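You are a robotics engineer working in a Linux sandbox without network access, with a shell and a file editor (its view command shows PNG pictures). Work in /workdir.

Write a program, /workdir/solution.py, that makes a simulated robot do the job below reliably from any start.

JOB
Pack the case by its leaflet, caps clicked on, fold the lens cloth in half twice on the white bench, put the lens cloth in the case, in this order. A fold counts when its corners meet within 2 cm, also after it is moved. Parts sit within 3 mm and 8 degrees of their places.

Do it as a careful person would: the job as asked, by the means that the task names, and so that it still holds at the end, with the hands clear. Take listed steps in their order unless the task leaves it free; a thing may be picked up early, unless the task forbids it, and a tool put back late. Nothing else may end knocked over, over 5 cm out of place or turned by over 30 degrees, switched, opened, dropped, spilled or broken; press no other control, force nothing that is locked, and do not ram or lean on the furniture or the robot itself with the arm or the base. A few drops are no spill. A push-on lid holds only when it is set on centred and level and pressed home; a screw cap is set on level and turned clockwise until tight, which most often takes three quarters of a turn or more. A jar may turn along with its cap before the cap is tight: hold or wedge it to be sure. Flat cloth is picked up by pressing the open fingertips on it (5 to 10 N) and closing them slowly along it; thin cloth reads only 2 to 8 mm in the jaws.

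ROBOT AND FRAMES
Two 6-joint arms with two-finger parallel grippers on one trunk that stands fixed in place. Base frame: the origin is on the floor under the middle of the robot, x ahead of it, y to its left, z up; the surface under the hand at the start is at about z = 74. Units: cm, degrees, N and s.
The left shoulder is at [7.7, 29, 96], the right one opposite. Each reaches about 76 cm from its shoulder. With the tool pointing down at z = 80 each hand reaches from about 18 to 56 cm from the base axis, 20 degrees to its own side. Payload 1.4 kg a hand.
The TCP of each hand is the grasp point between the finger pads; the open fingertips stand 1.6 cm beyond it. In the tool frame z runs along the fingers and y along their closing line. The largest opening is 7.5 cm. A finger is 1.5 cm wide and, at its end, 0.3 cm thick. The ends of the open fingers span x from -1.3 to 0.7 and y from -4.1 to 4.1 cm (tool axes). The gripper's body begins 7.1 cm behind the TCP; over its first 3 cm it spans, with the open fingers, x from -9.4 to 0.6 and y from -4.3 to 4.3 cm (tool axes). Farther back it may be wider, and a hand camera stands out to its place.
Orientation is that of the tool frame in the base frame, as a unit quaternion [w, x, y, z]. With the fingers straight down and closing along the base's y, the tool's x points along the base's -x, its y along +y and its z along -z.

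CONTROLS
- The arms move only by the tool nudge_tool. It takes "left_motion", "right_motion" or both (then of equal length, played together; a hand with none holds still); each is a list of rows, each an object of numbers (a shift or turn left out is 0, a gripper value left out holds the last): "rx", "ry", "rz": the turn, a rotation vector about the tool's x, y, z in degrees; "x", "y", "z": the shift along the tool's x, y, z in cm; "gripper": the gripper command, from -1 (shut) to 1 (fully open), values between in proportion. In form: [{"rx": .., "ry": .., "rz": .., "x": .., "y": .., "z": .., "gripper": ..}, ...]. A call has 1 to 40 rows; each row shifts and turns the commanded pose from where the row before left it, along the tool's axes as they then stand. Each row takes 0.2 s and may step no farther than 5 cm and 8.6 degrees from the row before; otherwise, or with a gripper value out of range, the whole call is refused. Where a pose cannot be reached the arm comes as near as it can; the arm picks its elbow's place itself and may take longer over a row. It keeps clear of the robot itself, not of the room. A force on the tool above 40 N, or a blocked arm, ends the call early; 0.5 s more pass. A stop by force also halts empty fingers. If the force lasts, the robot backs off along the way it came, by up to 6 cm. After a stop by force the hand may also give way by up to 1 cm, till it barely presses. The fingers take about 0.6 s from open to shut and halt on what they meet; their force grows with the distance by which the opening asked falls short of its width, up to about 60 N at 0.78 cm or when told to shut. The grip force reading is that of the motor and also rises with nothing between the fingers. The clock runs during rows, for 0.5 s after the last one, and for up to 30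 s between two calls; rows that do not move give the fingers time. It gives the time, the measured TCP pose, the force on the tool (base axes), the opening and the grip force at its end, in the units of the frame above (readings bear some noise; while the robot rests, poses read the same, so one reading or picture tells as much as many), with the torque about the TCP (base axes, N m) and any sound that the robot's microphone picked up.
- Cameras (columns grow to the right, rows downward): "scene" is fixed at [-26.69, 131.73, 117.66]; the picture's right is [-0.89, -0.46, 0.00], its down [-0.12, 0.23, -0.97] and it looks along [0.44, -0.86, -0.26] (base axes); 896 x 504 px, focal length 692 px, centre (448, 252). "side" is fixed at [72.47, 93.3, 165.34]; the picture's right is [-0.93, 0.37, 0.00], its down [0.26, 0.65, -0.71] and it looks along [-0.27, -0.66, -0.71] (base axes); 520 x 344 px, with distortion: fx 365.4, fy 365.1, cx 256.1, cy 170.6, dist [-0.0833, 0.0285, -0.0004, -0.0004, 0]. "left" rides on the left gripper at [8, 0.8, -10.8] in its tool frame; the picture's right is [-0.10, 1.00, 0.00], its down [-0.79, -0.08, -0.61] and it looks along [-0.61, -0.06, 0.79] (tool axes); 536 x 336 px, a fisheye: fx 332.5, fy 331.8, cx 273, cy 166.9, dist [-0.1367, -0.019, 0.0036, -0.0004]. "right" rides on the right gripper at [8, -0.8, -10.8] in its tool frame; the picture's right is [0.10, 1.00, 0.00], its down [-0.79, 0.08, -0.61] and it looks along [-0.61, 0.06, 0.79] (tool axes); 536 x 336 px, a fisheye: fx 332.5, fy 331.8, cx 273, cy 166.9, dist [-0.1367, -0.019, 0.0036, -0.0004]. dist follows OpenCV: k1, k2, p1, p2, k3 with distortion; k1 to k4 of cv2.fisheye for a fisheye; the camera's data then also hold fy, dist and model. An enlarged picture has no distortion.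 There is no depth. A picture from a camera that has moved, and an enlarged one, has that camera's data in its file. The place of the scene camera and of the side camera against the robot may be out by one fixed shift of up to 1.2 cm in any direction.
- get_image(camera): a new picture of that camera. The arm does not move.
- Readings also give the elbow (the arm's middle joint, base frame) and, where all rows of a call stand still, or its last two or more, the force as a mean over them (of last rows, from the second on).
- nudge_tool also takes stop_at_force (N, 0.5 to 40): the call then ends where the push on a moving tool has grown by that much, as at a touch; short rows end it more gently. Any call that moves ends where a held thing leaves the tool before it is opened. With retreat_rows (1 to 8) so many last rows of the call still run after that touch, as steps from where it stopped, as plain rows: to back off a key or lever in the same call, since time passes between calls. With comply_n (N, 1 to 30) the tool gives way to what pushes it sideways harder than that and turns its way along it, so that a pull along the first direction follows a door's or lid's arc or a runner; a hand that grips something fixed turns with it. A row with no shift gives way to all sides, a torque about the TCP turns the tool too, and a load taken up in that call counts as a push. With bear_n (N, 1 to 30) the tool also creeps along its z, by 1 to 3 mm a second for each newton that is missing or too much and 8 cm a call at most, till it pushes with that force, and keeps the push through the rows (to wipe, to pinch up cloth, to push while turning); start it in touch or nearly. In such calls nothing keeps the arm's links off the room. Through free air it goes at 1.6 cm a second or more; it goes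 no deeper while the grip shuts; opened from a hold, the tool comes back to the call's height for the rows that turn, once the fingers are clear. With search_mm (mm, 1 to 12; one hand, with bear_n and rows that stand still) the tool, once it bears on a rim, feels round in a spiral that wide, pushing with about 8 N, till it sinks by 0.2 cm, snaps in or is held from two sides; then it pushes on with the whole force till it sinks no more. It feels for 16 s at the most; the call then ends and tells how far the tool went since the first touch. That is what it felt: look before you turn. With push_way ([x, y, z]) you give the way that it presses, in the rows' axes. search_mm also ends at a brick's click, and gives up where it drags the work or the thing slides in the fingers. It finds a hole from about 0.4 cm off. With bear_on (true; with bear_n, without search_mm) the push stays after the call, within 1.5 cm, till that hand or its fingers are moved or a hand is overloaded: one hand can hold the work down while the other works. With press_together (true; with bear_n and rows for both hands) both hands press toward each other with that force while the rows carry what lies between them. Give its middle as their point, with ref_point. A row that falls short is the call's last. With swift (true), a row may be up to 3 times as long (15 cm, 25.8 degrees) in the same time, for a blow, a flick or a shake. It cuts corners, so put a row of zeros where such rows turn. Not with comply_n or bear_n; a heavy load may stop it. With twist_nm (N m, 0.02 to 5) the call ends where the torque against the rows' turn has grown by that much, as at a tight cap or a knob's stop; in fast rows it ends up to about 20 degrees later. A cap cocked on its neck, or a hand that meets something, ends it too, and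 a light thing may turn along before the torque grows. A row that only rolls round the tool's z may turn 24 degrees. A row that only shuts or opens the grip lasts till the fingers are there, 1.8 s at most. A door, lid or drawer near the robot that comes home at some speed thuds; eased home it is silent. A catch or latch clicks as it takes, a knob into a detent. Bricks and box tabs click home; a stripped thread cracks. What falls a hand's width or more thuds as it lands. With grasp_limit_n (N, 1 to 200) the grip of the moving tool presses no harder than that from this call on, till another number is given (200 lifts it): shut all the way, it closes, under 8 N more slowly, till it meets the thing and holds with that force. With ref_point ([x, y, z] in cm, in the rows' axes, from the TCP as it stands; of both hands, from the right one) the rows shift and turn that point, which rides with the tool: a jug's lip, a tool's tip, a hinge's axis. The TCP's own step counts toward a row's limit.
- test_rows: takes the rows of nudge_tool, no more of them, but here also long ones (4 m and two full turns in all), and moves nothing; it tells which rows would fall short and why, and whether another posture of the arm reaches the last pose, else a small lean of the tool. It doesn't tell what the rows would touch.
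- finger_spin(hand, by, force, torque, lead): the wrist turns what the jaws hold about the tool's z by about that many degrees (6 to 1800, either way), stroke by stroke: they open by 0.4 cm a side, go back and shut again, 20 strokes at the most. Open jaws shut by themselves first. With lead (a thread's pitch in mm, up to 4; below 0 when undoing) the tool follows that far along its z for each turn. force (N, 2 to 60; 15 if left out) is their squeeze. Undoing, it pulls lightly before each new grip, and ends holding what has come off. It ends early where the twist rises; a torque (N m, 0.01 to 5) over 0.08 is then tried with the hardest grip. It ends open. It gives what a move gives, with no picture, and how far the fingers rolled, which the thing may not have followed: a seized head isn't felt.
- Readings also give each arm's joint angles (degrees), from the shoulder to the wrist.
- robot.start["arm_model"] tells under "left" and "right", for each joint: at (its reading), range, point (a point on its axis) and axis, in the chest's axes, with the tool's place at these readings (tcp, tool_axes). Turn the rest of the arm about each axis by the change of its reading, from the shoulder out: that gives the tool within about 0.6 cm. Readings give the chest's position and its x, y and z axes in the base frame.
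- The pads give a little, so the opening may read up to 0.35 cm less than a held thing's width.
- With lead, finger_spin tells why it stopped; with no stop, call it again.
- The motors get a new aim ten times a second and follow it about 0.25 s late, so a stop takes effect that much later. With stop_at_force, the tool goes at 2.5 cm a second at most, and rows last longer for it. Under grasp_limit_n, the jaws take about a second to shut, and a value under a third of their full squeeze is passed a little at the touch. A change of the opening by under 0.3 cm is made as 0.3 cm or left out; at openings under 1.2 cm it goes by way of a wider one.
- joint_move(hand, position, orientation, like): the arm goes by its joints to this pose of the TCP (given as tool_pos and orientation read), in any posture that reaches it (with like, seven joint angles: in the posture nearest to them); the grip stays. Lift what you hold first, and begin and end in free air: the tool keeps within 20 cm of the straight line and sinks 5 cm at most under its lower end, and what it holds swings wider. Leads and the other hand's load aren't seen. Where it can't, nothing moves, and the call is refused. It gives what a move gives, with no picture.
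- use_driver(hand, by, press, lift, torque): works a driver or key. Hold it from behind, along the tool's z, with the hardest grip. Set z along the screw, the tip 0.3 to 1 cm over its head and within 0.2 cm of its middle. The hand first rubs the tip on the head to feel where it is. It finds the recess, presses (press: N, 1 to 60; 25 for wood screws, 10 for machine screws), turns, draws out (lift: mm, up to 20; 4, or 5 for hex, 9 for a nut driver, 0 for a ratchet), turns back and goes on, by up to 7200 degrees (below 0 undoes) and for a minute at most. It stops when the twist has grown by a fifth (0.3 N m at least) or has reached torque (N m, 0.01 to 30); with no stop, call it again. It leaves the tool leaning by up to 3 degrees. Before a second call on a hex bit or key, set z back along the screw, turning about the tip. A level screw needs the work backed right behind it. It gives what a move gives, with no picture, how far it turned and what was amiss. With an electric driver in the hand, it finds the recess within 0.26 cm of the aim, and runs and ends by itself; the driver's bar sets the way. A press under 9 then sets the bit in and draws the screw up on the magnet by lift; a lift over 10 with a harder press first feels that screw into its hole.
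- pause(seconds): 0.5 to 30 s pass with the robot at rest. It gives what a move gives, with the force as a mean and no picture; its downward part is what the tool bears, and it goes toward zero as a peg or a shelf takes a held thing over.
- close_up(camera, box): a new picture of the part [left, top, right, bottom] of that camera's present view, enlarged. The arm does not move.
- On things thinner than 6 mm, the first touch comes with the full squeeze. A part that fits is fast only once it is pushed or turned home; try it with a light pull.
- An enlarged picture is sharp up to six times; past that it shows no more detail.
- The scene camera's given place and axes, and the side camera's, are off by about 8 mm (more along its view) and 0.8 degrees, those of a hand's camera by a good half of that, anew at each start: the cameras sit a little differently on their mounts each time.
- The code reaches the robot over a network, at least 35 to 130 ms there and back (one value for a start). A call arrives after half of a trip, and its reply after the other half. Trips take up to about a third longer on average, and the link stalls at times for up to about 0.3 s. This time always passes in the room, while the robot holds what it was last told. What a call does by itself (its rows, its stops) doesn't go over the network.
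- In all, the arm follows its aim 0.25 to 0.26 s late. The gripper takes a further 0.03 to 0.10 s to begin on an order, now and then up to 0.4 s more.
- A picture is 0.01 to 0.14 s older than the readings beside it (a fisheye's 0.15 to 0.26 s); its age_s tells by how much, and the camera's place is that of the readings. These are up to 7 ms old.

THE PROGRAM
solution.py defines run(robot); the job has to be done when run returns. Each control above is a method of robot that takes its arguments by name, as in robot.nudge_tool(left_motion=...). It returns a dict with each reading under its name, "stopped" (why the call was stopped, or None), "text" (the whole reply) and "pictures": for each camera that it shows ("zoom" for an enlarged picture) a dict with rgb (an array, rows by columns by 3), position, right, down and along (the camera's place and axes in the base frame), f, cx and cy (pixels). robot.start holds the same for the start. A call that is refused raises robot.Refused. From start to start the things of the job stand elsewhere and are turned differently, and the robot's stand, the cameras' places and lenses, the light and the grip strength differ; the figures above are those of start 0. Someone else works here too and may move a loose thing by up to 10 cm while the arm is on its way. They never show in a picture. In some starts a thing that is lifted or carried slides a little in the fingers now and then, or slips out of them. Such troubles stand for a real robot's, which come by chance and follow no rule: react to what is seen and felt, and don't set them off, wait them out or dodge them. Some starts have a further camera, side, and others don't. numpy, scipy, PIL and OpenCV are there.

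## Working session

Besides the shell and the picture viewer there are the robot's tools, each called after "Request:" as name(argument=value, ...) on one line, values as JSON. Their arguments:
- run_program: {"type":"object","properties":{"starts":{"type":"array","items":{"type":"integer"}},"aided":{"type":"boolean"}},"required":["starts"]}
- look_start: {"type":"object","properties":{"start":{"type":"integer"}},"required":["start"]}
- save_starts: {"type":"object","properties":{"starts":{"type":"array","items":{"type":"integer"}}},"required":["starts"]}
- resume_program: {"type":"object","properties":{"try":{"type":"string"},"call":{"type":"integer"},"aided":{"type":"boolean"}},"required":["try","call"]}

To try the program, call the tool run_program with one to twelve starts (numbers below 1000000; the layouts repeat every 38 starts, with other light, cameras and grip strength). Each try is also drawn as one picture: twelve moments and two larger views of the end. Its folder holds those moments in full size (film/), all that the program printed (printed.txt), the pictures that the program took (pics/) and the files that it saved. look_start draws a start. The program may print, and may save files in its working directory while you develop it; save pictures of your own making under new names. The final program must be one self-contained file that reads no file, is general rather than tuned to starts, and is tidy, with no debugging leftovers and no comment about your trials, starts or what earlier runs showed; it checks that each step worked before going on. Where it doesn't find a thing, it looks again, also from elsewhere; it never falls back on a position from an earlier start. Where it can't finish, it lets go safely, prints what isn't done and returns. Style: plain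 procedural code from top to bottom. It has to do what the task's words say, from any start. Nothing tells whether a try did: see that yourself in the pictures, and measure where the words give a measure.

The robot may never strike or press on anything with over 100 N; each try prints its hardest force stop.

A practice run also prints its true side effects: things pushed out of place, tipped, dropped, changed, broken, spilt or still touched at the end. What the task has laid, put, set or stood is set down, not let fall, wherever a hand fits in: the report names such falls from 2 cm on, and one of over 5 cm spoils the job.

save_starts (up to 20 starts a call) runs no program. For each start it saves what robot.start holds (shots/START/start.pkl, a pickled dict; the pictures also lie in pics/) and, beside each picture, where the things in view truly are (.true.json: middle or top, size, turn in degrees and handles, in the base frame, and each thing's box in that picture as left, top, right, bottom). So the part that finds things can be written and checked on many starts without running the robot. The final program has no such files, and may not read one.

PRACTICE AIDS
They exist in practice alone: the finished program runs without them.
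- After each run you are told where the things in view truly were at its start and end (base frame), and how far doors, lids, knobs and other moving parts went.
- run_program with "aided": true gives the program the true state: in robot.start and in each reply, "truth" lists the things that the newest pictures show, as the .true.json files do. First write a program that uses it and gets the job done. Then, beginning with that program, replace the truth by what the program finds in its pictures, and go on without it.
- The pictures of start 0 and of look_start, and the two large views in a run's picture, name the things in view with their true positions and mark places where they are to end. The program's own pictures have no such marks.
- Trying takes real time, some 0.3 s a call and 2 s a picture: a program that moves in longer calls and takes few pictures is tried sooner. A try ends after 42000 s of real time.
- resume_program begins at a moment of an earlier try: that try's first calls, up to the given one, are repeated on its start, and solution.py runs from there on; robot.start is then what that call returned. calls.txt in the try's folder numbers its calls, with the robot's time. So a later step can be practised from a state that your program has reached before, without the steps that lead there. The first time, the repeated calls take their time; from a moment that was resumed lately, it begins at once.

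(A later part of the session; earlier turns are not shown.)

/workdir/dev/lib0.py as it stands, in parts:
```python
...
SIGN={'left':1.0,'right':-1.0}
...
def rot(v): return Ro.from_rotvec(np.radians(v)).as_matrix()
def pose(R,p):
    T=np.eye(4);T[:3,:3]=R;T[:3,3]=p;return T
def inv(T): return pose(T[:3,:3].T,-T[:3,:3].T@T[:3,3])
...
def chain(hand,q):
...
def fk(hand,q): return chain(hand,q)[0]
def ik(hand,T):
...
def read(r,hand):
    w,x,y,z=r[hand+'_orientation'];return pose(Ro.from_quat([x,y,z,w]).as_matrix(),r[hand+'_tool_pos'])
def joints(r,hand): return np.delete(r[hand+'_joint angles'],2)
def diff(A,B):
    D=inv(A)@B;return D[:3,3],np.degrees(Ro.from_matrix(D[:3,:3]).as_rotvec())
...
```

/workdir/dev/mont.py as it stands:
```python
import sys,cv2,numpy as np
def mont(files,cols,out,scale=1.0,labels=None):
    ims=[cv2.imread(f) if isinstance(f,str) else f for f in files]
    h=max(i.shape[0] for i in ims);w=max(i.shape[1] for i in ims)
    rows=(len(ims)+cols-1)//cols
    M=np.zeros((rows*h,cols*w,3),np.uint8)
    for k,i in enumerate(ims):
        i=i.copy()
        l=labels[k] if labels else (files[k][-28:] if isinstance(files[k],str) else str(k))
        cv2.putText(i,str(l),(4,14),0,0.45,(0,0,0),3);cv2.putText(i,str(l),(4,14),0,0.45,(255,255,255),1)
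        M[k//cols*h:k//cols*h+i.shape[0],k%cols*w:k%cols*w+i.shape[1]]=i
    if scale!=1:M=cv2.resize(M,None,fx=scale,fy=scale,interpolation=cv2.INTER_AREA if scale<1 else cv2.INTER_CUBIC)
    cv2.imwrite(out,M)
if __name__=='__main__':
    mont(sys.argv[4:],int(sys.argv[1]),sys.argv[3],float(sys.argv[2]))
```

View /workdir/start0/pics/000_scene.png

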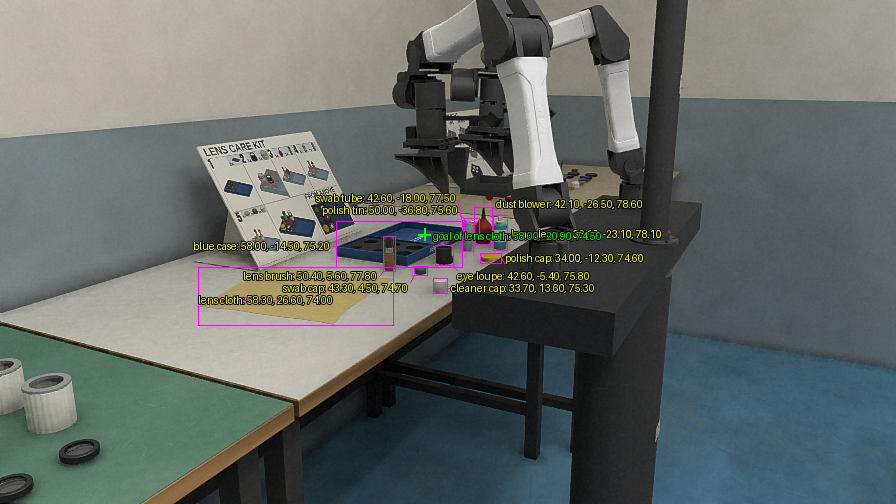

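View /workdir/start0/pics/000_side.png

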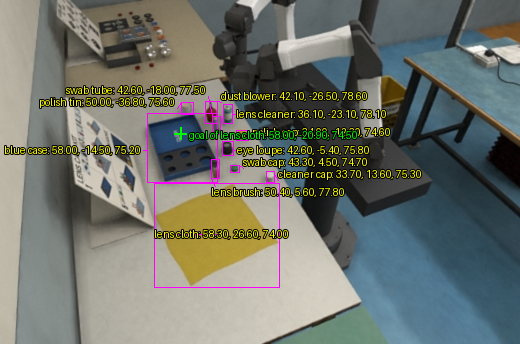

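View /workdir/v/lay.png

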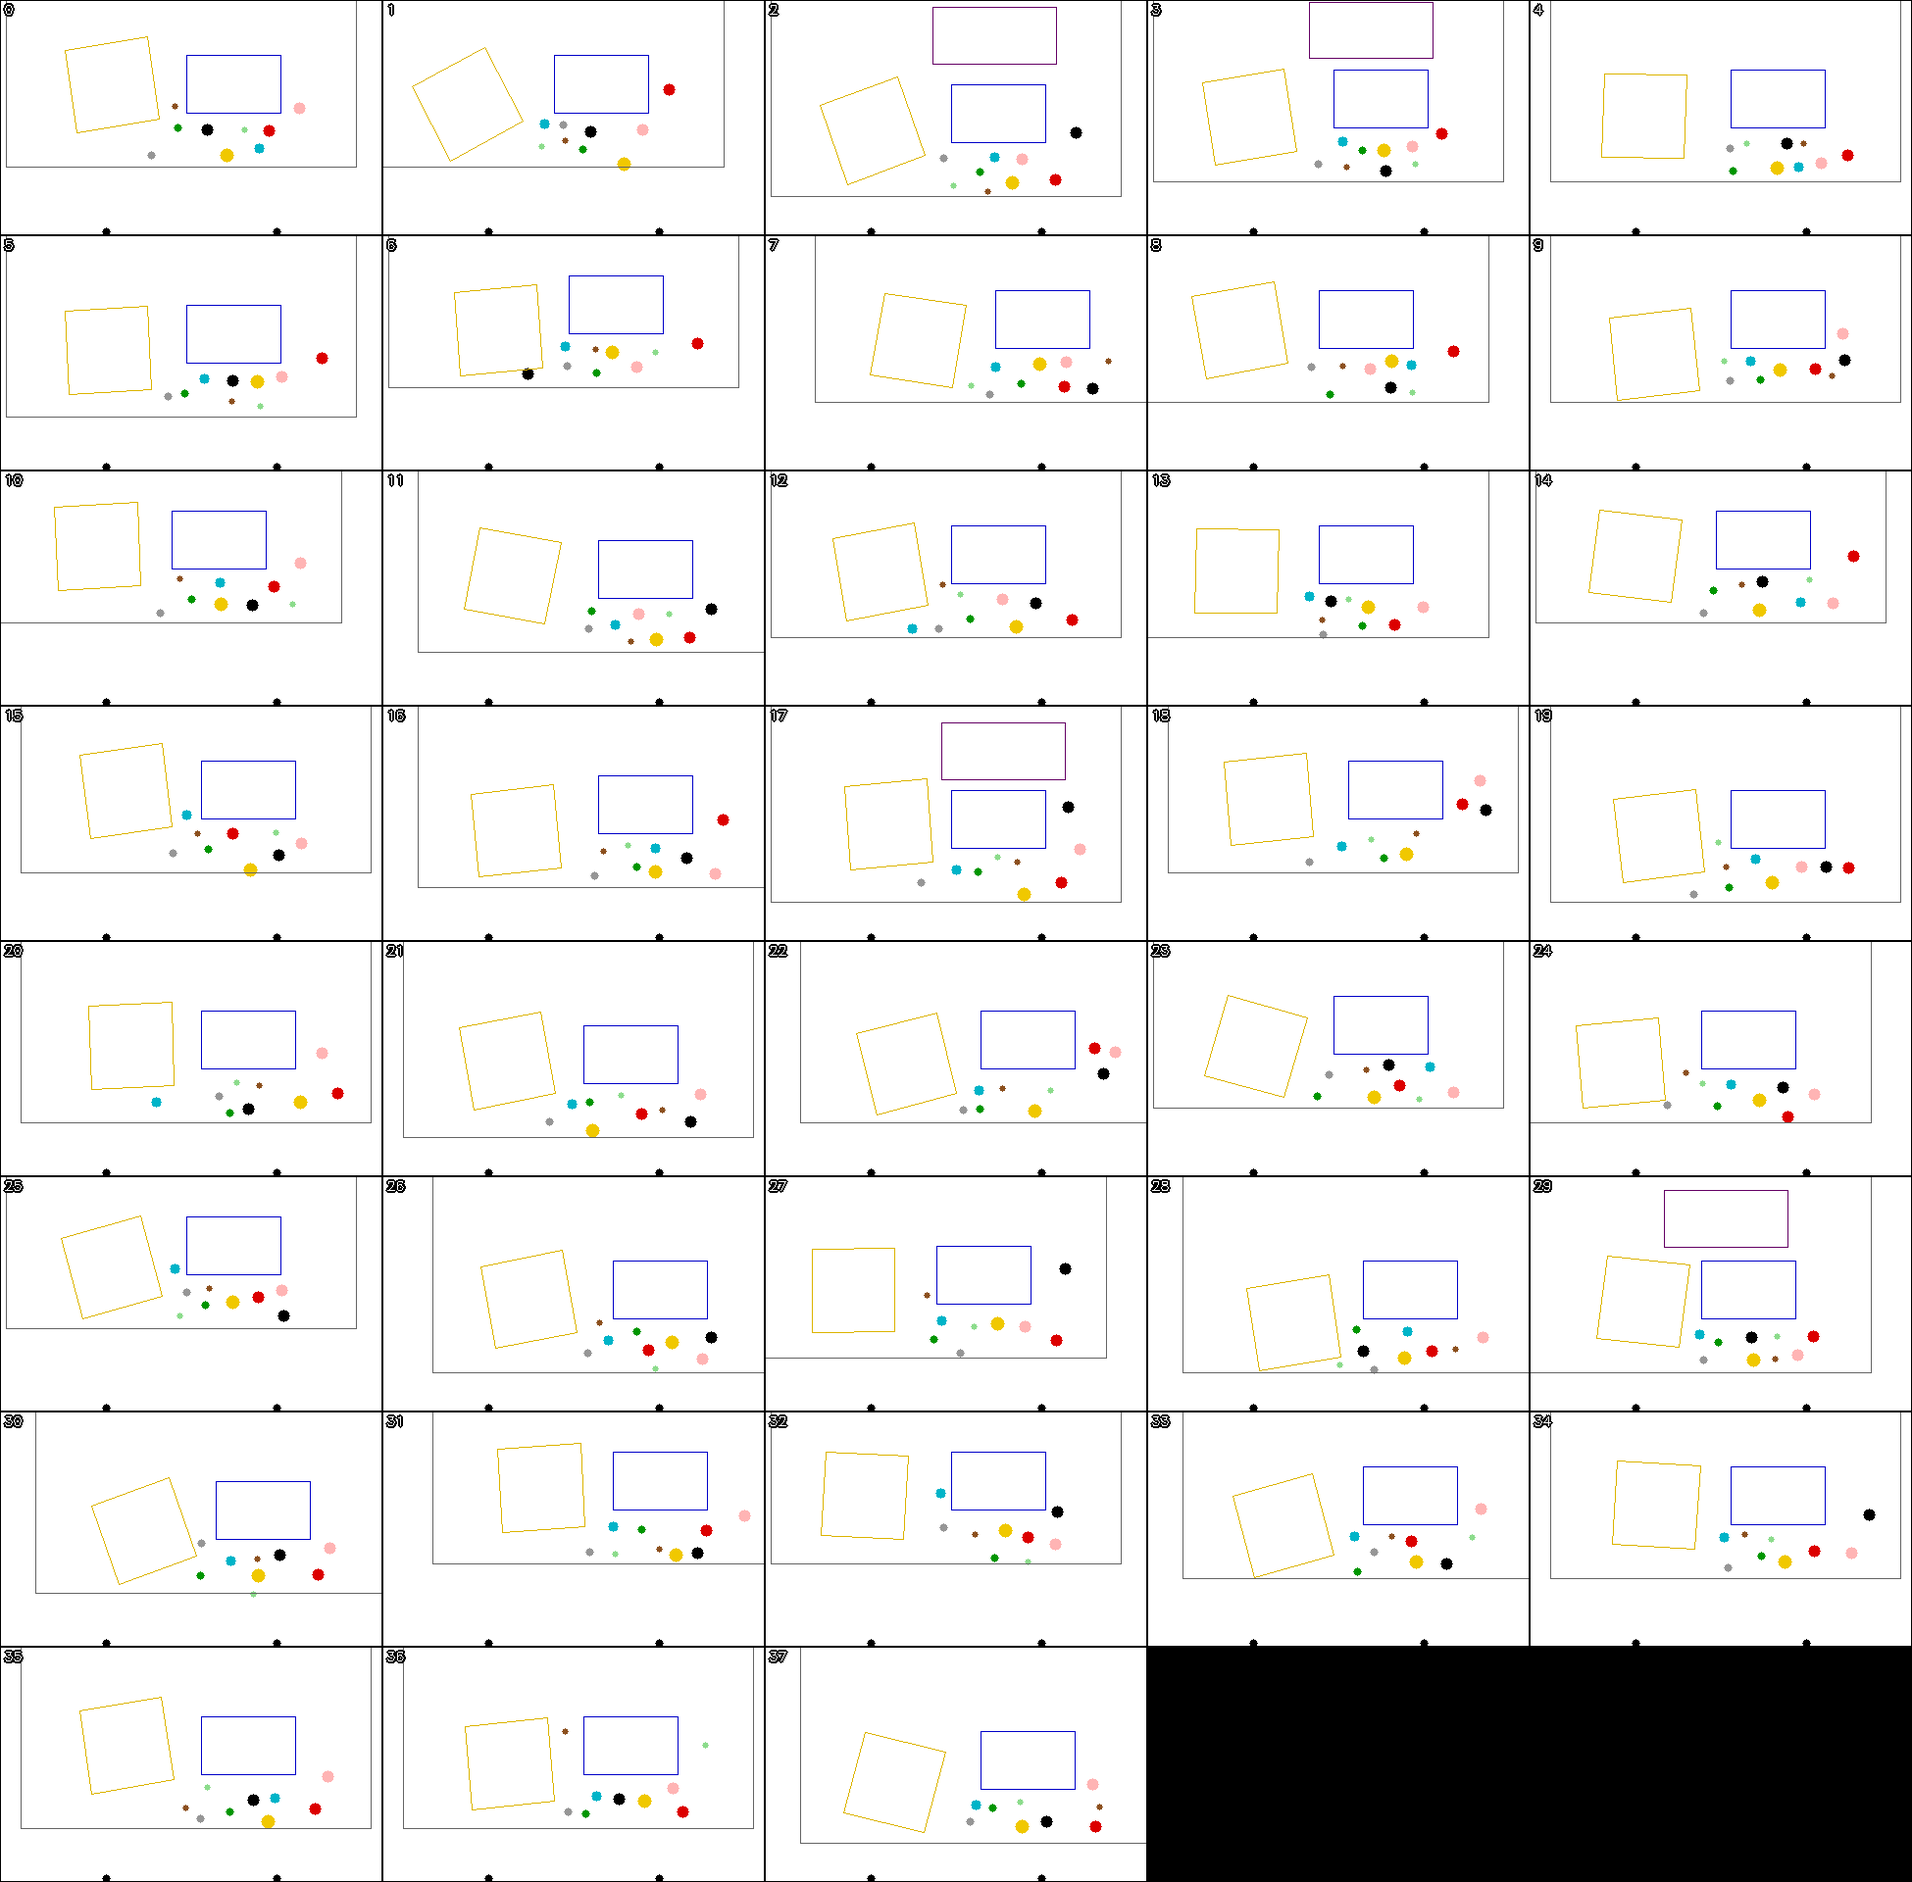

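```bash
cd /workdir/dev; cat e3.py; python3 - <<'E'
from lib0 import *
O=pickle.load(open('cal.pkl','rb'))
for f in O:
    print(f)
    for h,T,r,T0,T1,H,q,res in O[f]:
        tl=read(r,h);d=diff(tl,T1@inv(T0)@tl)
        if 'start4' in f or 'start2/' in f: print(h[0],joints(r,h).round(0),d[0],d[1],q[0])
E
```

```text
def run(robot):
    init(robot);D=[];rng=np.random.default_rng(1);t0=time.time()
    c=np.array([t['centre'] for t in robot.start['truth'] if t['name']=='blue case'][0])
    for h in ('right','left'):
        o='left' if h=='right' else 'right';s=SIGN[h]
        go(o,tool([25,-45*s,100],-30*s,0))
        n=0
        while n<14:
            yaw,pitch=rng.uniform(-70,70)-20*s,rng.uniform(-10,50);d=rng.uniform(18,32)
            R=tool([0,0,0],yaw,pitch)[:3,:3]
            tgt=c+[0,9,0]+rng.uniform(-4,4,3)*[1,1,0]
            along=R@rot([0,15,0])@[-0.61,0,0.79]
            cam=tgt-d*along;T=pose(R,cam-R@[8,0,-10.8])
            if margin(ik(h,T))<5 or T[2,3]<87 or cam[2]<88 or T[0,3]>c[0]+4: continue
            path=line(S[h],T)
            if margin(ik(h,np.array(path))).min()<1: continue
            n+=1
            go(h,T);r=play(h,[T]*3);show(h)
            D.append((h,T,{k:v for k,v in r.items() if k!='pictures'},robot.get_image(camera=h)['pictures'][h]))
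        go(h,tool([25,45*s,100],30*s,0))
    print(time.time()-t0)
    pickle.dump((D,S['log'],robot.start['truth']),open('d.pkl','wb'))
../runs/008_start2/d.pkl
r [ 31.  32.  87.  49.  82. -33.] [ 0.67  0.01 -0.34] [ 0.57  1.93 -0.93] 218
r [33. 43. 61. 72. 94. 54.] [0.49 0.15 0.05] [ 1.8 -1.2 -0.5] 232
r [30. 44. 58. 72. 90. -2.] [ 0.61  0.01 -0.4 ] [ 1.17  1.01 -0.88] 257
r [ 40.  32.  89.  45. 114.  56.] [ 0.6  -0.25 -0.17] [ 1.1  -0.88 -1.15] 207
r [ 29.  32.  86.  51.  80. -44.] [ 0.62  0.04 -0.37] [ 0.37  2.19 -0.8 ] 216
r [ 17.  23. 102.  39.  68. -50.] [ 0.7   0.14 -0.35] [ 0.28  1.97 -0.48] 208
r [32. 56. 44. 78. 93. 64.] [ 0.3   0.   -0.13] [ 1.28 -0.88 -0.55] 231
r [26. 54. 48. 79. 91. 71.] [0.63 0.09 0.04] [ 1.01 -1.97 -0.63] 211
r [ 21.  29.  86.  57.  75. -63.] [ 0.55  0.2  -0.44] [-0.21  2.33 -0.65] 205
r [ 42.  21. 101.  42. 110.  51.] [ 0.56 -0.01 -0.06] [ 1.71 -0.77 -0.96] 223
r [30. 53. 50. 72. 94. 52.] [0.58 0.26 0.11] [ 1.93 -1.32 -1.18] 182
r [30. 41. 73. 60. 98. 52.] [ 0.58 -0.02 -0.05] [ 1.54 -1.11 -0.65] 220
r [ 30.  39.  73.  63.  89. -10.] [ 0.57 -0.05 -0.34] [ 1.11  1.42 -0.83] 222
r [37. 30. 80. 61. 96. 30.] [ 0.69 -0.12 -0.28] [ 1.49 -0.05 -0.89] 275
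l [ 42.  52.  53.  62.  88. -10.] [ 0.   -0.74 -0.87] [-0.31 -4.14  2.09] 231
l [ 29.  39.  76.  46.  78. -29.] [-0.13 -0.49 -1.16] [-1.54 -3.53  2.9 ] 281
l [40. 52. 48. 70. 90.  1.] [ 0.32 -0.75 -0.84] [ 0.97 -4.05  2.01] 277
l [ 49.  50.  52.  68. 106.  59.] [ 1.32 -0.66 -1.38] [ 3.81 -0.97  0.78] 270
l [ 37.  44.  62.  56.  77. -37.] [-0.37 -0.5  -1.02] [-1.87 -3.39  2.96] 200
l [39. 50. 49. 72. 89. -4.] [ 0.2  -0.68 -0.86] [ 0.61 -4.    2.  ] 272
l [ 45.  20. 108.  23.  99.  17.] [ 0.32 -1.1  -1.75] [ 1.55 -3.27  1.46] 261
l [ 30.  25.  96.  39.  74. -37.] [-0.35 -0.38 -1.2 ] [-1.94 -3.39  3.25] 319
l [ 65.  58.  42.  82. 124.  93.] [ 2.03 -0.47 -1.78] [ 2.9   1.11 -0.42] 259
l [ 29.  54.  47.  69.  72. -58.] [-0.68 -0.09 -0.7 ] [-2.86 -2.51  3.74] 263
l [40. 51. 55. 57. 87. -8.] [ 0.15 -0.67 -1.03] [ 0.08 -3.96  2.26] 235
l [46. 53. 43. 76. 97. 43.] [ 1.15 -0.67 -0.95] [ 3.71 -2.3   1.55] 271
l [36. 36. 78. 45. 90. -2.] [ 0.13 -0.84 -1.25] [ 0.52 -3.81  2.16] 259
l [ 44.  46.  57.  71. 100.  59.] [ 1.29 -0.45 -1.12] [ 4.25 -1.03  1.29] 317
../runs/008_start21/d.pkl
../runs/008_start3/d.pkl
../runs/008_start4/d.pkl
r [ 22.  38.  77.  55.  81. -42.] [0.66 0.02 0.28] [-0.97  4.95  0.97] 223
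r [25. 50. 50. 76. 94. 46.] [-0.2  -0.15  0.82] [4.83 0.63 0.36] 220
r [ 22.  53.  41.  80.  90. -10.] [ 0.87 -0.17  0.29] [1.43 4.56 0.68] 245
r [ 30.  34.  86.  42. 111.  46.] [-0.08 -0.39  0.87] [ 4.03  0.99 -1.28] 181
r [ 20.  38.  76.  56.  78. -54.] [0.49 0.41 0.31] [-1.7   4.73  0.94] 197
r [  9.  32.  88.  48.  66. -60.] [0.48 0.55 0.53] [-1.99  4.22  2.  ] 212
r [ 13.  37.  72.  65.  73. -71.] [0.38 0.64 0.33] [-2.42  3.86  1.78] 236
r [ 32.  24.  99.  40. 106.  41.] [-0.14 -0.34  0.9 ] [ 4.4   1.44 -0.79] 219
r [23. 44. 66. 61. 99. 43.] [-0.12  0.14  0.72] [ 4.74  0.94 -0.8 ] 186
r [ 22.  44.  62.  67.  89. -19.] [0.25 0.03 0.26] [0.88 4.87 0.26] 207
r [28. 34. 74. 63. 94. 21.] [ 0.02 -0.31  0.45] [ 3.58  3.17 -0.04] 306
r [25. 37. 78. 54. 98. 37.] [-0.14  0.03  0.64] [ 4.52  1.87 -0.29] 240
r [ 34.  44.  64.  57. 109.  52.] [-0.3  -0.38  1.04] [ 4.47  0.29 -1.22] 171
r [27. 44. 62. 65. 95. 25.] [-0.13  0.02  0.64] [ 4.33  2.96 -0.27] 223
l [ 45.  32.  88.  30. 100.  18.] [1.33 0.7  0.26] [-0.84  2.44 -0.41] 265
l [ 32.  40.  71.  47.  75. -35.] [ 1.52 -0.03  0.12] [ 1.3   1.92 -1.56] 262
l [37. 55. 44. 59. 89. -2.] [1.34 0.63 0.29] [ 0.24  2.54 -1.1 ] 262
l [ 54.  37.  82.  36. 112.  38.] [1.25 0.73 0.69] [-1.57  1.86  0.31] 271
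l [ 48.  43.  72.  38. 108.  32.] [1.19 0.6  0.48] [-1.36  1.96  0.09] 274
l [ 56.  47.  62.  53. 114.  52.] [0.87 1.06 1.02] [-1.27  1.28  0.4 ] 240
l [47. 44. 68. 46. 99. 18.] [1.41 0.51 0.54] [-0.84  2.32 -0.18] 251
l [ 29.  48.  61.  53.  68. -51.] [ 1.55 -0.2  -0.07] [ 1.75  1.47 -1.82] 240
l [ 49.  34.  90.  23. 100.  15.] [1.55 0.74 0.39] [-0.74  2.56 -0.21] 257
l [ 37.  42.  71.  37.  84. -12.] [1.54 0.35 0.18] [ 0.46  2.51 -1.11] 262
l [ 25.  39.  80.  38.  62. -49.] [ 1.58 -0.2  -0.02] [ 1.5   1.4  -1.93] 230
l [41. 48. 54. 54. 90.  0.] [1.43 0.63 0.33] [ 0.11  2.42 -0.99] 299
l [ 36.  32.  87.  32.  82. -14.] [1.62 0.16 0.15] [ 0.42  2.53 -1.17] 239
l [47. 33. 87. 28. 95.  9.] [1.54 0.55 0.25] [-0.51  2.54 -0.37] 272
```

```bash
cd /workdir/dev; cat > r1.py <<'E'
from lib0 import *
from scipy.optimize import least_squares
O=pickle.load(open('cal.pkl','rb'))
def grav(h,q):
    T,P,A=chain(h,q)
    # rough masses: upper, fore, wrist, hand
    C=[(1,(P[1]+P[2])/2,1.3),(2,(P[2]+P[3])/2,1.1),(3,P[4],.45),(4,P[5],.4),(5,T[:3,3]-9*T[:3,2]-3*T[:3,0],.9)]
    return np.array([sum(np.cross(c-P[j],[0,0,-9.81*m])@A[j] for k,c,m in C if k>=j) for j in range(6)])/100
def fit(D,h,mode,pr=True):
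    def model(x,d):
        _,T,r,T0,T1,H,qq,res=d;q=joints(r,h);g=grav(h,q);e=ik(h,T)-q
        dq=x[:6].copy()
        if 'g' in mode: dq+=x[12:18]*g
        if 'b' in mode: dq+=x[18:24]*np.sign(e)
        if 's' in mode: dq+=x[24:30]*np.sign(g)
        tl=read(r,h)
        return fk(h,q+dq)@inv(fk(h,q))@T0@pose(rot(x[9:12]),x[6:9])
    def f(x):
        R=[]
        for d in D:
            t,v=diff(model(x,d),d[4]);H=d[5];L=np.linalg.cholesky(np.linalg.inv(np.linalg.inv(H)*1.0+np.diag([.02]*3+[.04]*3)**2))
            R.append(L.T@np.r_[t,v])
        return np.r_[np.concatenate(R),x[:6]/1.5,x[6:9]/.3,x[9:12]/.4,x[12:18]/.5,x[18:30]/.5]
    s=least_squares(f,np.zeros(30),loss='soft_l1',max_nfev=12);x=s.x
    E=[]
    for d in D:
        G=inv(d[3])@read(d[2],h)
        E.append(np.concatenate(diff(model(x,d)@G,d[4]@G)))
    print(h,mode,'cost',round(s.cost),'rms',np.sqrt((np.array(E)**2).mean(0)))
    if pr:
        print('   off',x[:6],'cam',x[6:12])
        for k,i in (('g',12),('b',18),('s',24)):
            if k in mode: print('   ',k,x[i:i+6])
    return x
for fn in O:
    print(fn)
    for h in SIGN:
        D=[d for d in O[fn] if d[0]==h]
        fit(D,h,'o');fit(D,h,'g',0);fit(D,h,'gbs')
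E
time python3 r1.py
```

```text
../runs/008_start2/d.pkl
left o cost 280 rms [0.16 0.33 0.32 0.81 0.4  0.4 ]
   off [ 0.9  -1.16  0.17 -1.93 -0.92 -0.63] cam [ 0.07 -0.73 -1.2  -0.42 -0.    0.57]
left g cost 608 rms [0.31 0.25 0.98 0.7  0.67 0.32]
left gbs cost 588 rms [0.47 0.3  0.44 0.86 1.4  0.81]
   off [ 0.68 -0.07 -0.01 -0.13 -0.37 -0.36] cam [-0.06 -0.58 -0.5   0.02 -0.36  0.19]
    g [ 0.   -0.11 -0.1  -0.06  0.03  0.  ]
    b [ 0.13  0.1  -0.03 -0.15 -0.07  0.14]
    s [-0.   -0.07 -0.01 -0.06  0.23 -0.02]
right o cost 104 rms [0.11 0.14 0.13 0.31 0.38 0.19]
   off [ 0.45  0.3   0.13  0.14  1.64 -0.27] cam [ 0.2  -0.01 -0.62  0.19  0.07 -0.04]
right g cost 99 rms [0.11 0.13 0.13 0.32 0.38 0.19]
right gbs cost 103 rms [0.11 0.15 0.15 0.39 0.44 0.18]
   off [ 0.4   0.27 -0.04  0.2   1.5  -0.15] cam [ 0.25 -0.14 -0.58  0.14 -0.05 -0.28]
    g [-0.   -0.03  0.04  0.22 -0.02 -0.  ]
    b [-0.08 -0.01  0.01 -0.   -0.    0.04]
    s [ 0.    0.24 -0.03 -0.11  0.1   0.02]
../runs/008_start21/d.pkl
left o cost 158 rms [0.1  0.13 0.11 0.26 0.21 0.26]
   off [ 0.36  0.84 -0.07  0.66  2.2  -1.85] cam [ 0.02  0.05 -0.07 -0.21 -1.01  1.35]
left g cost 215 rms [0.15 0.13 0.13 0.53 0.43 0.45]
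left gbs cost 929 rms [0.09 0.14 0.17 0.94 1.12 2.57]
   off [-0.06  0.02  0.01  0.14  0.53 -0.63] cam [ 0.12  0.12  0.08  0.07 -0.22  0.59]
    g [ 0.    0.04  0.09  0.05 -0.02 -0.  ]
    b [-0.13 -0.08 -0.09 -0.07 -0.05  0.15]
    s [ 0.    0.02  0.01  0.14  0.08 -0.09]
right o cost 164 rms [0.16 0.13 0.16 0.27 0.45 0.22]
   off [ 0.22 -1.21  2.34 -2.57 -0.14  0.5 ] cam [-0.09 -0.03  1.04 -0.24 -0.03  0.07]
right g cost 250 rms [0.22 0.2  0.18 0.65 0.93 0.37]
right gbs cost 267 rms [0.3  0.32 0.13 0.86 1.1  0.24]
   off [-0.03  0.02 -0.04 -0.28 -0.23  0.13] cam [-0.08  0.11  0.76 -0.25  0.07  0.24]
    g [-0.    0.09 -0.16  0.03 -0.01  0.  ]
    b [-0.16 -0.03  0.04 -0.15 -0.03  0.12]
    s [ 0.    0.02 -0.04  0.05  0.01  0.07]
../runs/008_start3/d.pkl
left o cost 169 rms [0.13 0.11 0.11 0.35 0.44 0.25]
   off [-0.63  0.43  0.4   0.13 -0.77 -2.29] cam [ 0.15  0.21 -0.53 -0.05 -1.03  1.32]
left g cost 172 rms [0.13 0.11 0.11 0.35 0.43 0.26]
left gbs cost 405 rms [0.21 0.29 0.21 0.79 0.7  1.09]
   off [ 0.16 -0.01  0.03  0.13  0.17 -1.16] cam [ 0.14 -0.1  -0.35 -0.08 -0.5   1.01]
    g [ 0.    0.    0.06  0.08 -0.02 -0.  ]
    b [-0.2  -0.07 -0.04  0.05 -0.16  0.27]
    s [ 0.   -0.01  0.03  0.13 -0.05 -0.12]
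right o cost 282 rms [0.2  0.22 0.32 1.04 1.   0.22]
   off [ 0.32 -1.27  1.52 -2.27 -0.4  -0.71] cam [ 0.75 -0.75  0.02 -0.32 -0.32 -1.8 ]
right g cost 300 rms [0.14 0.2  0.35 1.04 0.99 0.28]
right gbs cost 314 rms [0.2  0.24 0.37 1.13 1.25 0.23]
   off [ 0.71 -0.05 -0.05 -0.36  0.21 -0.7 ] cam [ 0.39 -0.49 -0.13 -0.14  0.14 -0.85]
    g [ 0.    0.02 -0.11  0.1  -0.02 -0.  ]
    b [-0.09 -0.01  0.03  0.05  0.06  0.22]
    s [-0.   -0.05 -0.04 -0.35 -0.11 -0.06]
../runs/008_start4/d.pkl
left o cost 104 rms [0.07 0.12 0.16 0.21 0.21 0.18]
   off [-0.72  0.9   0.38  0.99 -0.35  0.09] cam [-0.09 -0.02 -0.47  0.26  0.08  0.02]
left g cost 88 rms [0.07 0.11 0.16 0.19 0.16 0.13]
left gbs cost 100 rms [0.06 0.13 0.2  0.29 0.12 0.18]
   off [-0.57  0.02  0.03  0.22 -0.07  0.12] cam [-0.08  0.08 -0.38  0.1   0.05 -0.09]
    g [-0.    0.06  0.15  0.16  0.02 -0.  ]
    b [-0.02 -0.03 -0.01 -0.12  0.04 -0.09]
    s [-0.    0.02  0.03  0.22  0.11 -0.01]
right o cost 290 rms [0.22 0.36 0.21 0.84 0.6  0.39]
   off [ 0.09  1.48 -0.08  1.51  2.19  0.27] cam [ 0.58  0.77  0.13  0.54 -0.55 -0.29]
right g cost 737 rms [0.59 0.58 0.22 1.94 2.   0.59]
right gbs cost 708 rms [0.52 0.54 0.22 1.9  2.09 0.55]
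   off [-0.35  0.02  0.04  0.15  0.5   0.05] cam [ 0.05  0.17 -0.03  0.02 -0.21 -0.11]
    g [ 0.    0.01  0.22  0.02 -0.01 -0.  ]
    b [-0.12  0.03  0.01  0.02  0.02 -0.07]
    s [ 0.    0.02  0.04  0.15 -0.16  0.01]
real	1m31.431s
user	1m30.493s
sys	0m0.078s
```

```bash
cd /workdir/dev; cat > r1.py <<'E'
from lib0 import *
O=pickle.load(open('cal.pkl','rb'))
def grav(h,q):
    T,P,A=chain(h,q)
    C=[(1,(P[1]+P[2])/2,1.3),(2,(P[2]+P[3])/2,1.1),(3,P[4],.45),(4,P[5],.4),(5,T[:3,3]-9*T[:3,2]-3*T[:3,0],.9)]
    return np.array([sum(np.cross(c-P[j],[0,0,-9.81*m])@A[j] for k,c,m in C if k>=j) for j in range(6)])/100
def jac(h,q,Tc):
    T,P,A=chain(h,q);R=Tc[:3,:3]
    return np.r_[(np.cross(A,Tc[:3,3]-P)*np.pi/180@R).T,(A@R).T]
def fit(D,h,mode,pr=True):
    def model(x,d):
        _,T,r,T0,T1,H,qq,res=d;q=joints(r,h);g=grav(h,q);e=ik(h,T)-q
        B=np.hstack([np.eye(6),np.zeros((6,6)),np.diag(g)*('g' in mode),np.diag(np.tanh(e/.1))*('b' in mode),np.diag(np.tanh(g/.03))*('s' in mode)])
        dq=B@x
        C=fk(h,q+dq)@inv(fk(h,q))@T0@pose(rot(x[9:12]),x[6:9]);J=jac(h,q+dq,C)@B;J[:,6:12]=np.eye(6)
        return C,J
    x=np.zeros(30);sg=np.r_[[1.5]*6,[.3]*3,[.4]*3,[.5]*18]
    for it in range(8):
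        N=np.diag(sg**-2.);b=-x/sg**2;cost=[]
        for d in D:
            C,J=model(x,d);e=np.concatenate(diff(C,d[4]));W=np.linalg.inv(np.linalg.inv(d[5])+np.diag([.02]*3+[.04]*3)**2)
            c=e@W@e;cost.append(c);w=1/(1+c/20) if it>2 else 1
            N+=w*J.T@W@J;b+=w*J.T@W@e
        x+=np.linalg.solve(N,b)
    E=[]
    for d in D:
        G=inv(d[3])@read(d[2],h)
        E.append(np.concatenate(diff(model(x,d)[0]@G,d[4]@G)))
    print(h,mode,'cost',np.round(cost).astype(int),'mad',np.median(np.abs(E),0))
    if pr:
        print('   off',x[:6],'cam',x[6:12])
        for k,i in (('g',12),('b',18),('s',24)):
            if k in mode: print('   ',k,x[i:i+6])
    return x
for fn in O:
    print(fn)
    for h in SIGN:
        D=[d for d in O[fn] if d[0]==h]
        fit(D,h,'o');fit(D,h,'gs',0);fit(D,h,'gbs')
E
time python3 r1.py
```

```text
../runs/008_start2/d.pkl
left o cost [ 19  98  10   8  68   4 836 458 334 245  62  40 156  77] mad [0.08 0.11 0.15 0.48 0.13 0.14]
   off [ 0.95 -3.29  3.74 -4.25 -1.   -0.97] cam [ 0.12 -0.69 -0.79  0.07  0.21  0.19]
left gs cost [ 20  39   8  10  24   7 273  26 453 111  38  29  36  36] mad [0.08 0.09 0.11 0.28 0.26 0.14]
left gbs cost [ 22  22   7  11  19   5 281  16 366  63  32  32  18  41] mad [0.07 0.09 0.12 0.21 0.24 0.07]
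   off [ 0.99 -6.43  4.23 -3.77 -0.88 -1.04] cam [ 0.02 -0.83 -0.49 -0.28  0.17  0.22]
    g [ 0.    0.28 -0.16  0.41  0.71  0.  ]
    b [-0.11 -0.   -0.03 -0.07 -0.11  0.08]
    s [ 0.   -0.71  0.47 -0.    0.38  0.07]
right o cost [ 15  35  31  73  15   9  30  58  25  38 102  20   8  27] mad [0.08 0.11 0.1  0.36 0.38 0.16]
   off [ 0.44  0.24  0.18  0.14  1.58 -0.25] cam [ 0.23 -0.   -0.6   0.22  0.01 -0.1 ]
right gs cost [ 12  37  23  39  12  20  30  29  30  15 107  24  13  13] mad [0.06 0.11 0.12 0.33 0.35 0.11]
right gbs cost [ 8 30 15 27  8 37 13 20 42 19 68 12 20 10] mad [0.07 0.1  0.1  0.3  0.33 0.08]
   off [ 0.44  0.46 -1.59  0.61  1.58 -0.25] cam [ 0.22 -0.26 -0.56  0.11  0.01 -0.1 ]
    g [ 0.   -0.    0.2   0.61 -0.26 -0.01]
    b [-0.12 -0.01  0.02 -0.02  0.02 -0.01]
    s [ 0.    0.05 -0.18  0.05  0.11 -0.23]
../runs/008_start21/d.pkl
left o cost [ 47   8 117  34   5  44 114  36  49  16  77  56  16  52] mad [0.08 0.06 0.11 0.07 0.19 0.16]
   off [ 0.38  1.3  -0.43  0.87  2.13 -3.07] cam [-0.28  0.22 -0.19 -0.38 -0.18  0.28]
left gs cost [16 17 87 13 11 26 67 12 61  9 78 48 22  9] mad [0.05 0.06 0.1  0.06 0.21 0.1 ]
left gbs cost [ 6  5 16 12  1 17  9  6 15 36 40 15  5 44] mad [0.04 0.03 0.07 0.05 0.17 0.09]
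   off [ 0.38  1.45  0.66  0.94  2.27 -3.03] cam [-0.27  0.05 -0.17 -0.52 -0.29  0.19]
    g [ 0.   -0.01 -0.29  0.67 -0.68 -0.01]
    b [-0.13 -0.05  0.04 -0.03 -0.02 -0.07]
    s [ 0.    0.16  0.07  0.1   0.16 -0.44]
right o cost [ 24  57  53  68  42 114  58 200  42  51 108  26  20  41] mad [0.14 0.09 0.16 0.11 0.46 0.21]
   off [ 0.23 -1.15  2.05 -2.24 -0.21  0.53] cam [-0.1  -0.04  1.08 -0.27 -0.04  0.05]
right gs cost [ 20  50  38 136  10  21  20 124  18  13  78  63   4  50] mad [0.09 0.09 0.1  0.2  0.35 0.14]
right gbs cost [ 19  49  18 171   7  17   5  23  13  18  13  84   1  75] mad [0.08 0.08 0.09 0.25 0.38 0.05]
   off [ 0.22 -3.08 -0.31 -1.72 -0.13  0.56] cam [-0.2  -0.3   1.27 -0.36  0.17  0.26]
    g [ 0.    0.18  0.36  0.59  0.49 -0.  ]
    b [-0.14 -0.02  0.03 -0.03 -0.08  0.13]
    s [ 0.   -0.34 -0.03  0.02  0.09 -0.14]
../runs/008_start3/d.pkl
left o cost [116  74   8  64 153  46  76  13 116 201  15  31  48   7] mad [0.12 0.07 0.1  0.1  0.21 0.12]
   off [-0.55  0.55  0.37  0.16 -0.78 -3.63] cam [-0.19  0.28 -0.58 -0.18  0.01  0.39]
left gs cost [ 88  70   8  35  97  31  82   4 130 205  16  21  43  13] mad [0.1  0.07 0.09 0.13 0.24 0.14]
left gbs cost [  4  42   2  13   6  50  50  15 103 161   6  18  41   6] mad [0.1  0.05 0.06 0.17 0.27 0.1 ]
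   off [-0.58  0.83  0.86  0.21 -0.74 -3.61] cam [-0.19  0.28 -0.67 -0.44 -0.03  0.38]
    g [ 0.    0.   -0.18  0.42 -0.21  0.  ]
    b [-0.19 -0.04  0.09  0.1  -0.1  -0.12]
    s [0.   0.09 0.1  0.02 0.17 0.1 ]
right o cost [  30  122   86  124   47  106  164 1331   13   34  169   80 1006    3] mad [0.16 0.14 0.25 0.22 0.49 0.09]
   off [ 0.55 -1.25  1.42 -2.23  0.05 -1.32] cam [ 0.78 -0.58  0.01 -0.02 -0.59 -0.95]
right gs cost [  22  113   86   41   24  148  103 1223   10   22   94   30 1212    4] mad [0.1  0.11 0.13 0.25 0.43 0.13]
right gbs cost [   8  140   37   18   17  180  102 1473    6   12  102   22 1219    2] mad [0.09 0.08 0.1  0.16 0.41 0.13]
   off [ 0.68 -4.01 -0.5  -2.58  0.38 -1.19] cam [ 0.73 -0.48  0.05  0.01 -0.45 -0.81]
    g [0.   0.23 0.46 0.56 0.49 0.  ]
    b [-0.11 -0.    0.09  0.09 -0.09  0.08]
    s [ 0.   -0.45 -0.06 -0.29 -0.04  0.05]
../runs/008_start4/d.pkl
left o cost [ 6  4 45 58 80 92 67 21 32  9  4 28 16 16] mad [0.06 0.08 0.06 0.07 0.13 0.13]
   off [-0.69  1.16  0.05  1.2  -0.35  0.19] cam [-0.06  0.   -0.54  0.17  0.05  0.05]
left gs cost [20  3 25 37 63 91 81 16 12  5  5 24  6 11] mad [0.05 0.07 0.06 0.07 0.12 0.09]
left gbs cost [  5   5  19  28   5 113   9  17   5  13   4  13   3  14] mad [0.04 0.05 0.06 0.1  0.14 0.09]
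   off [-0.69  1.33 -1.58  1.59 -0.19  0.21] cam [-0.12 -0.13 -0.56 -0.19 -0.05  0.01]
    g [ 0.    0.    0.16  0.16  0.46 -0.  ]
    b [-0.11 -0.05  0.   -0.13 -0.03 -0.04]
    s [ 0.    0.15 -0.18  0.18  0.06 -0.07]
right o cost [135 112 197 128   7 108  39 242 287  37  31  90 130 115] mad [0.12 0.18 0.13 0.39 0.29 0.25]
   off [ 0.16  2.9  -3.37  4.1   2.31  0.62] cam [ 0.39  0.41  0.19  0.36 -0.09 -0.21]
right gs cost [113  53 224  72   7   4  34  44 197  14  18  60  91  84] mad [0.08 0.14 0.11 0.38 0.25 0.14]
right gbs cost [ 17  60 210  80  11   7  14  51 112  15  44  21  94  54] mad [0.08 0.15 0.09 0.43 0.29 0.19]
   off [ 0.11  4.45 -2.76  4.37  2.36  0.66] cam [ 0.43  0.13  0.36  0.32 -0.06 -0.18]
    g [ 0.   -0.15 -0.26  1.09 -1.13  0.  ]
    b [-0.18 -0.04  0.   -0.05 -0.1  -0.08]
    s [ 0.    0.49 -0.31  0.49  0.09  0.08]
real	0m3.746s
user	0m3.691s
sys	0m0.097s
```

```bash
cd /workdir/dev; python3 - <<'E'
from lib0 import *
from mont import mont
ims=[]
for s,idx in ((2,(0,20)),(3,(3,16)),(21,(5,18)),(4,(9,22))):
    D,log,tr=pickle.load(open(f'../runs/008_start{s}/d.pkl','rb'))
    for i in idx: ims.append(D[i][3]['rgb'][...,::-1].copy())
print({k:v for k,v in D[0][3].items() if k!='rgb'})
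mont(ims,2,'../v/a.png',1.4)
E
ls ../runs/009_start4/pics
```

```text
{'position': array([ 43.5 , -23.23,  95.98]), 'right': array([-0.94,  0.33, -0.03]), 'down': array([0.18, 0.59, 0.78]), 'along': array([ 0.28,  0.74, -0.62]), 'f': 332.5, 'cx': 273.0, 'cy': 166.9, 'fy': 331.8, 'dist': array([-0.14, -0.02,  0.  , -0.  ]), 'model': 'fisheye', 'age_s': 0.192}
000_left.json
000_left.png
000_right.json
000_right.png
000_scene.json
000_scene.png
000_side.json
000_side.png
002_zoom.json
002_zoom.png
003_zoom.json
003_zoom.png
004_zoom.json
004_zoom.png
005_zoom.json
005_zoom.png
006_zoom.json
006_zoom.png
007_zoom.json
007_zoom.png
008_zoom.json
008_zoom.png
009_zoom.json
009_zoom.png
010_zoom.json
010_zoom.png
011_zoom.json
011_zoom.png
012_zoom.json
012_zoom.png
013_zoom.json
013_zoom.png
014_zoom.json
014_zoom.png
017_right.json
017_right.png
018_zoom.json
018_zoom.png
019_zoom.json
019_zoom.png
025_right.json
025_right.png
026_zoom.json
026_zoom.png
027_zoom.json
027_zoom.png
```

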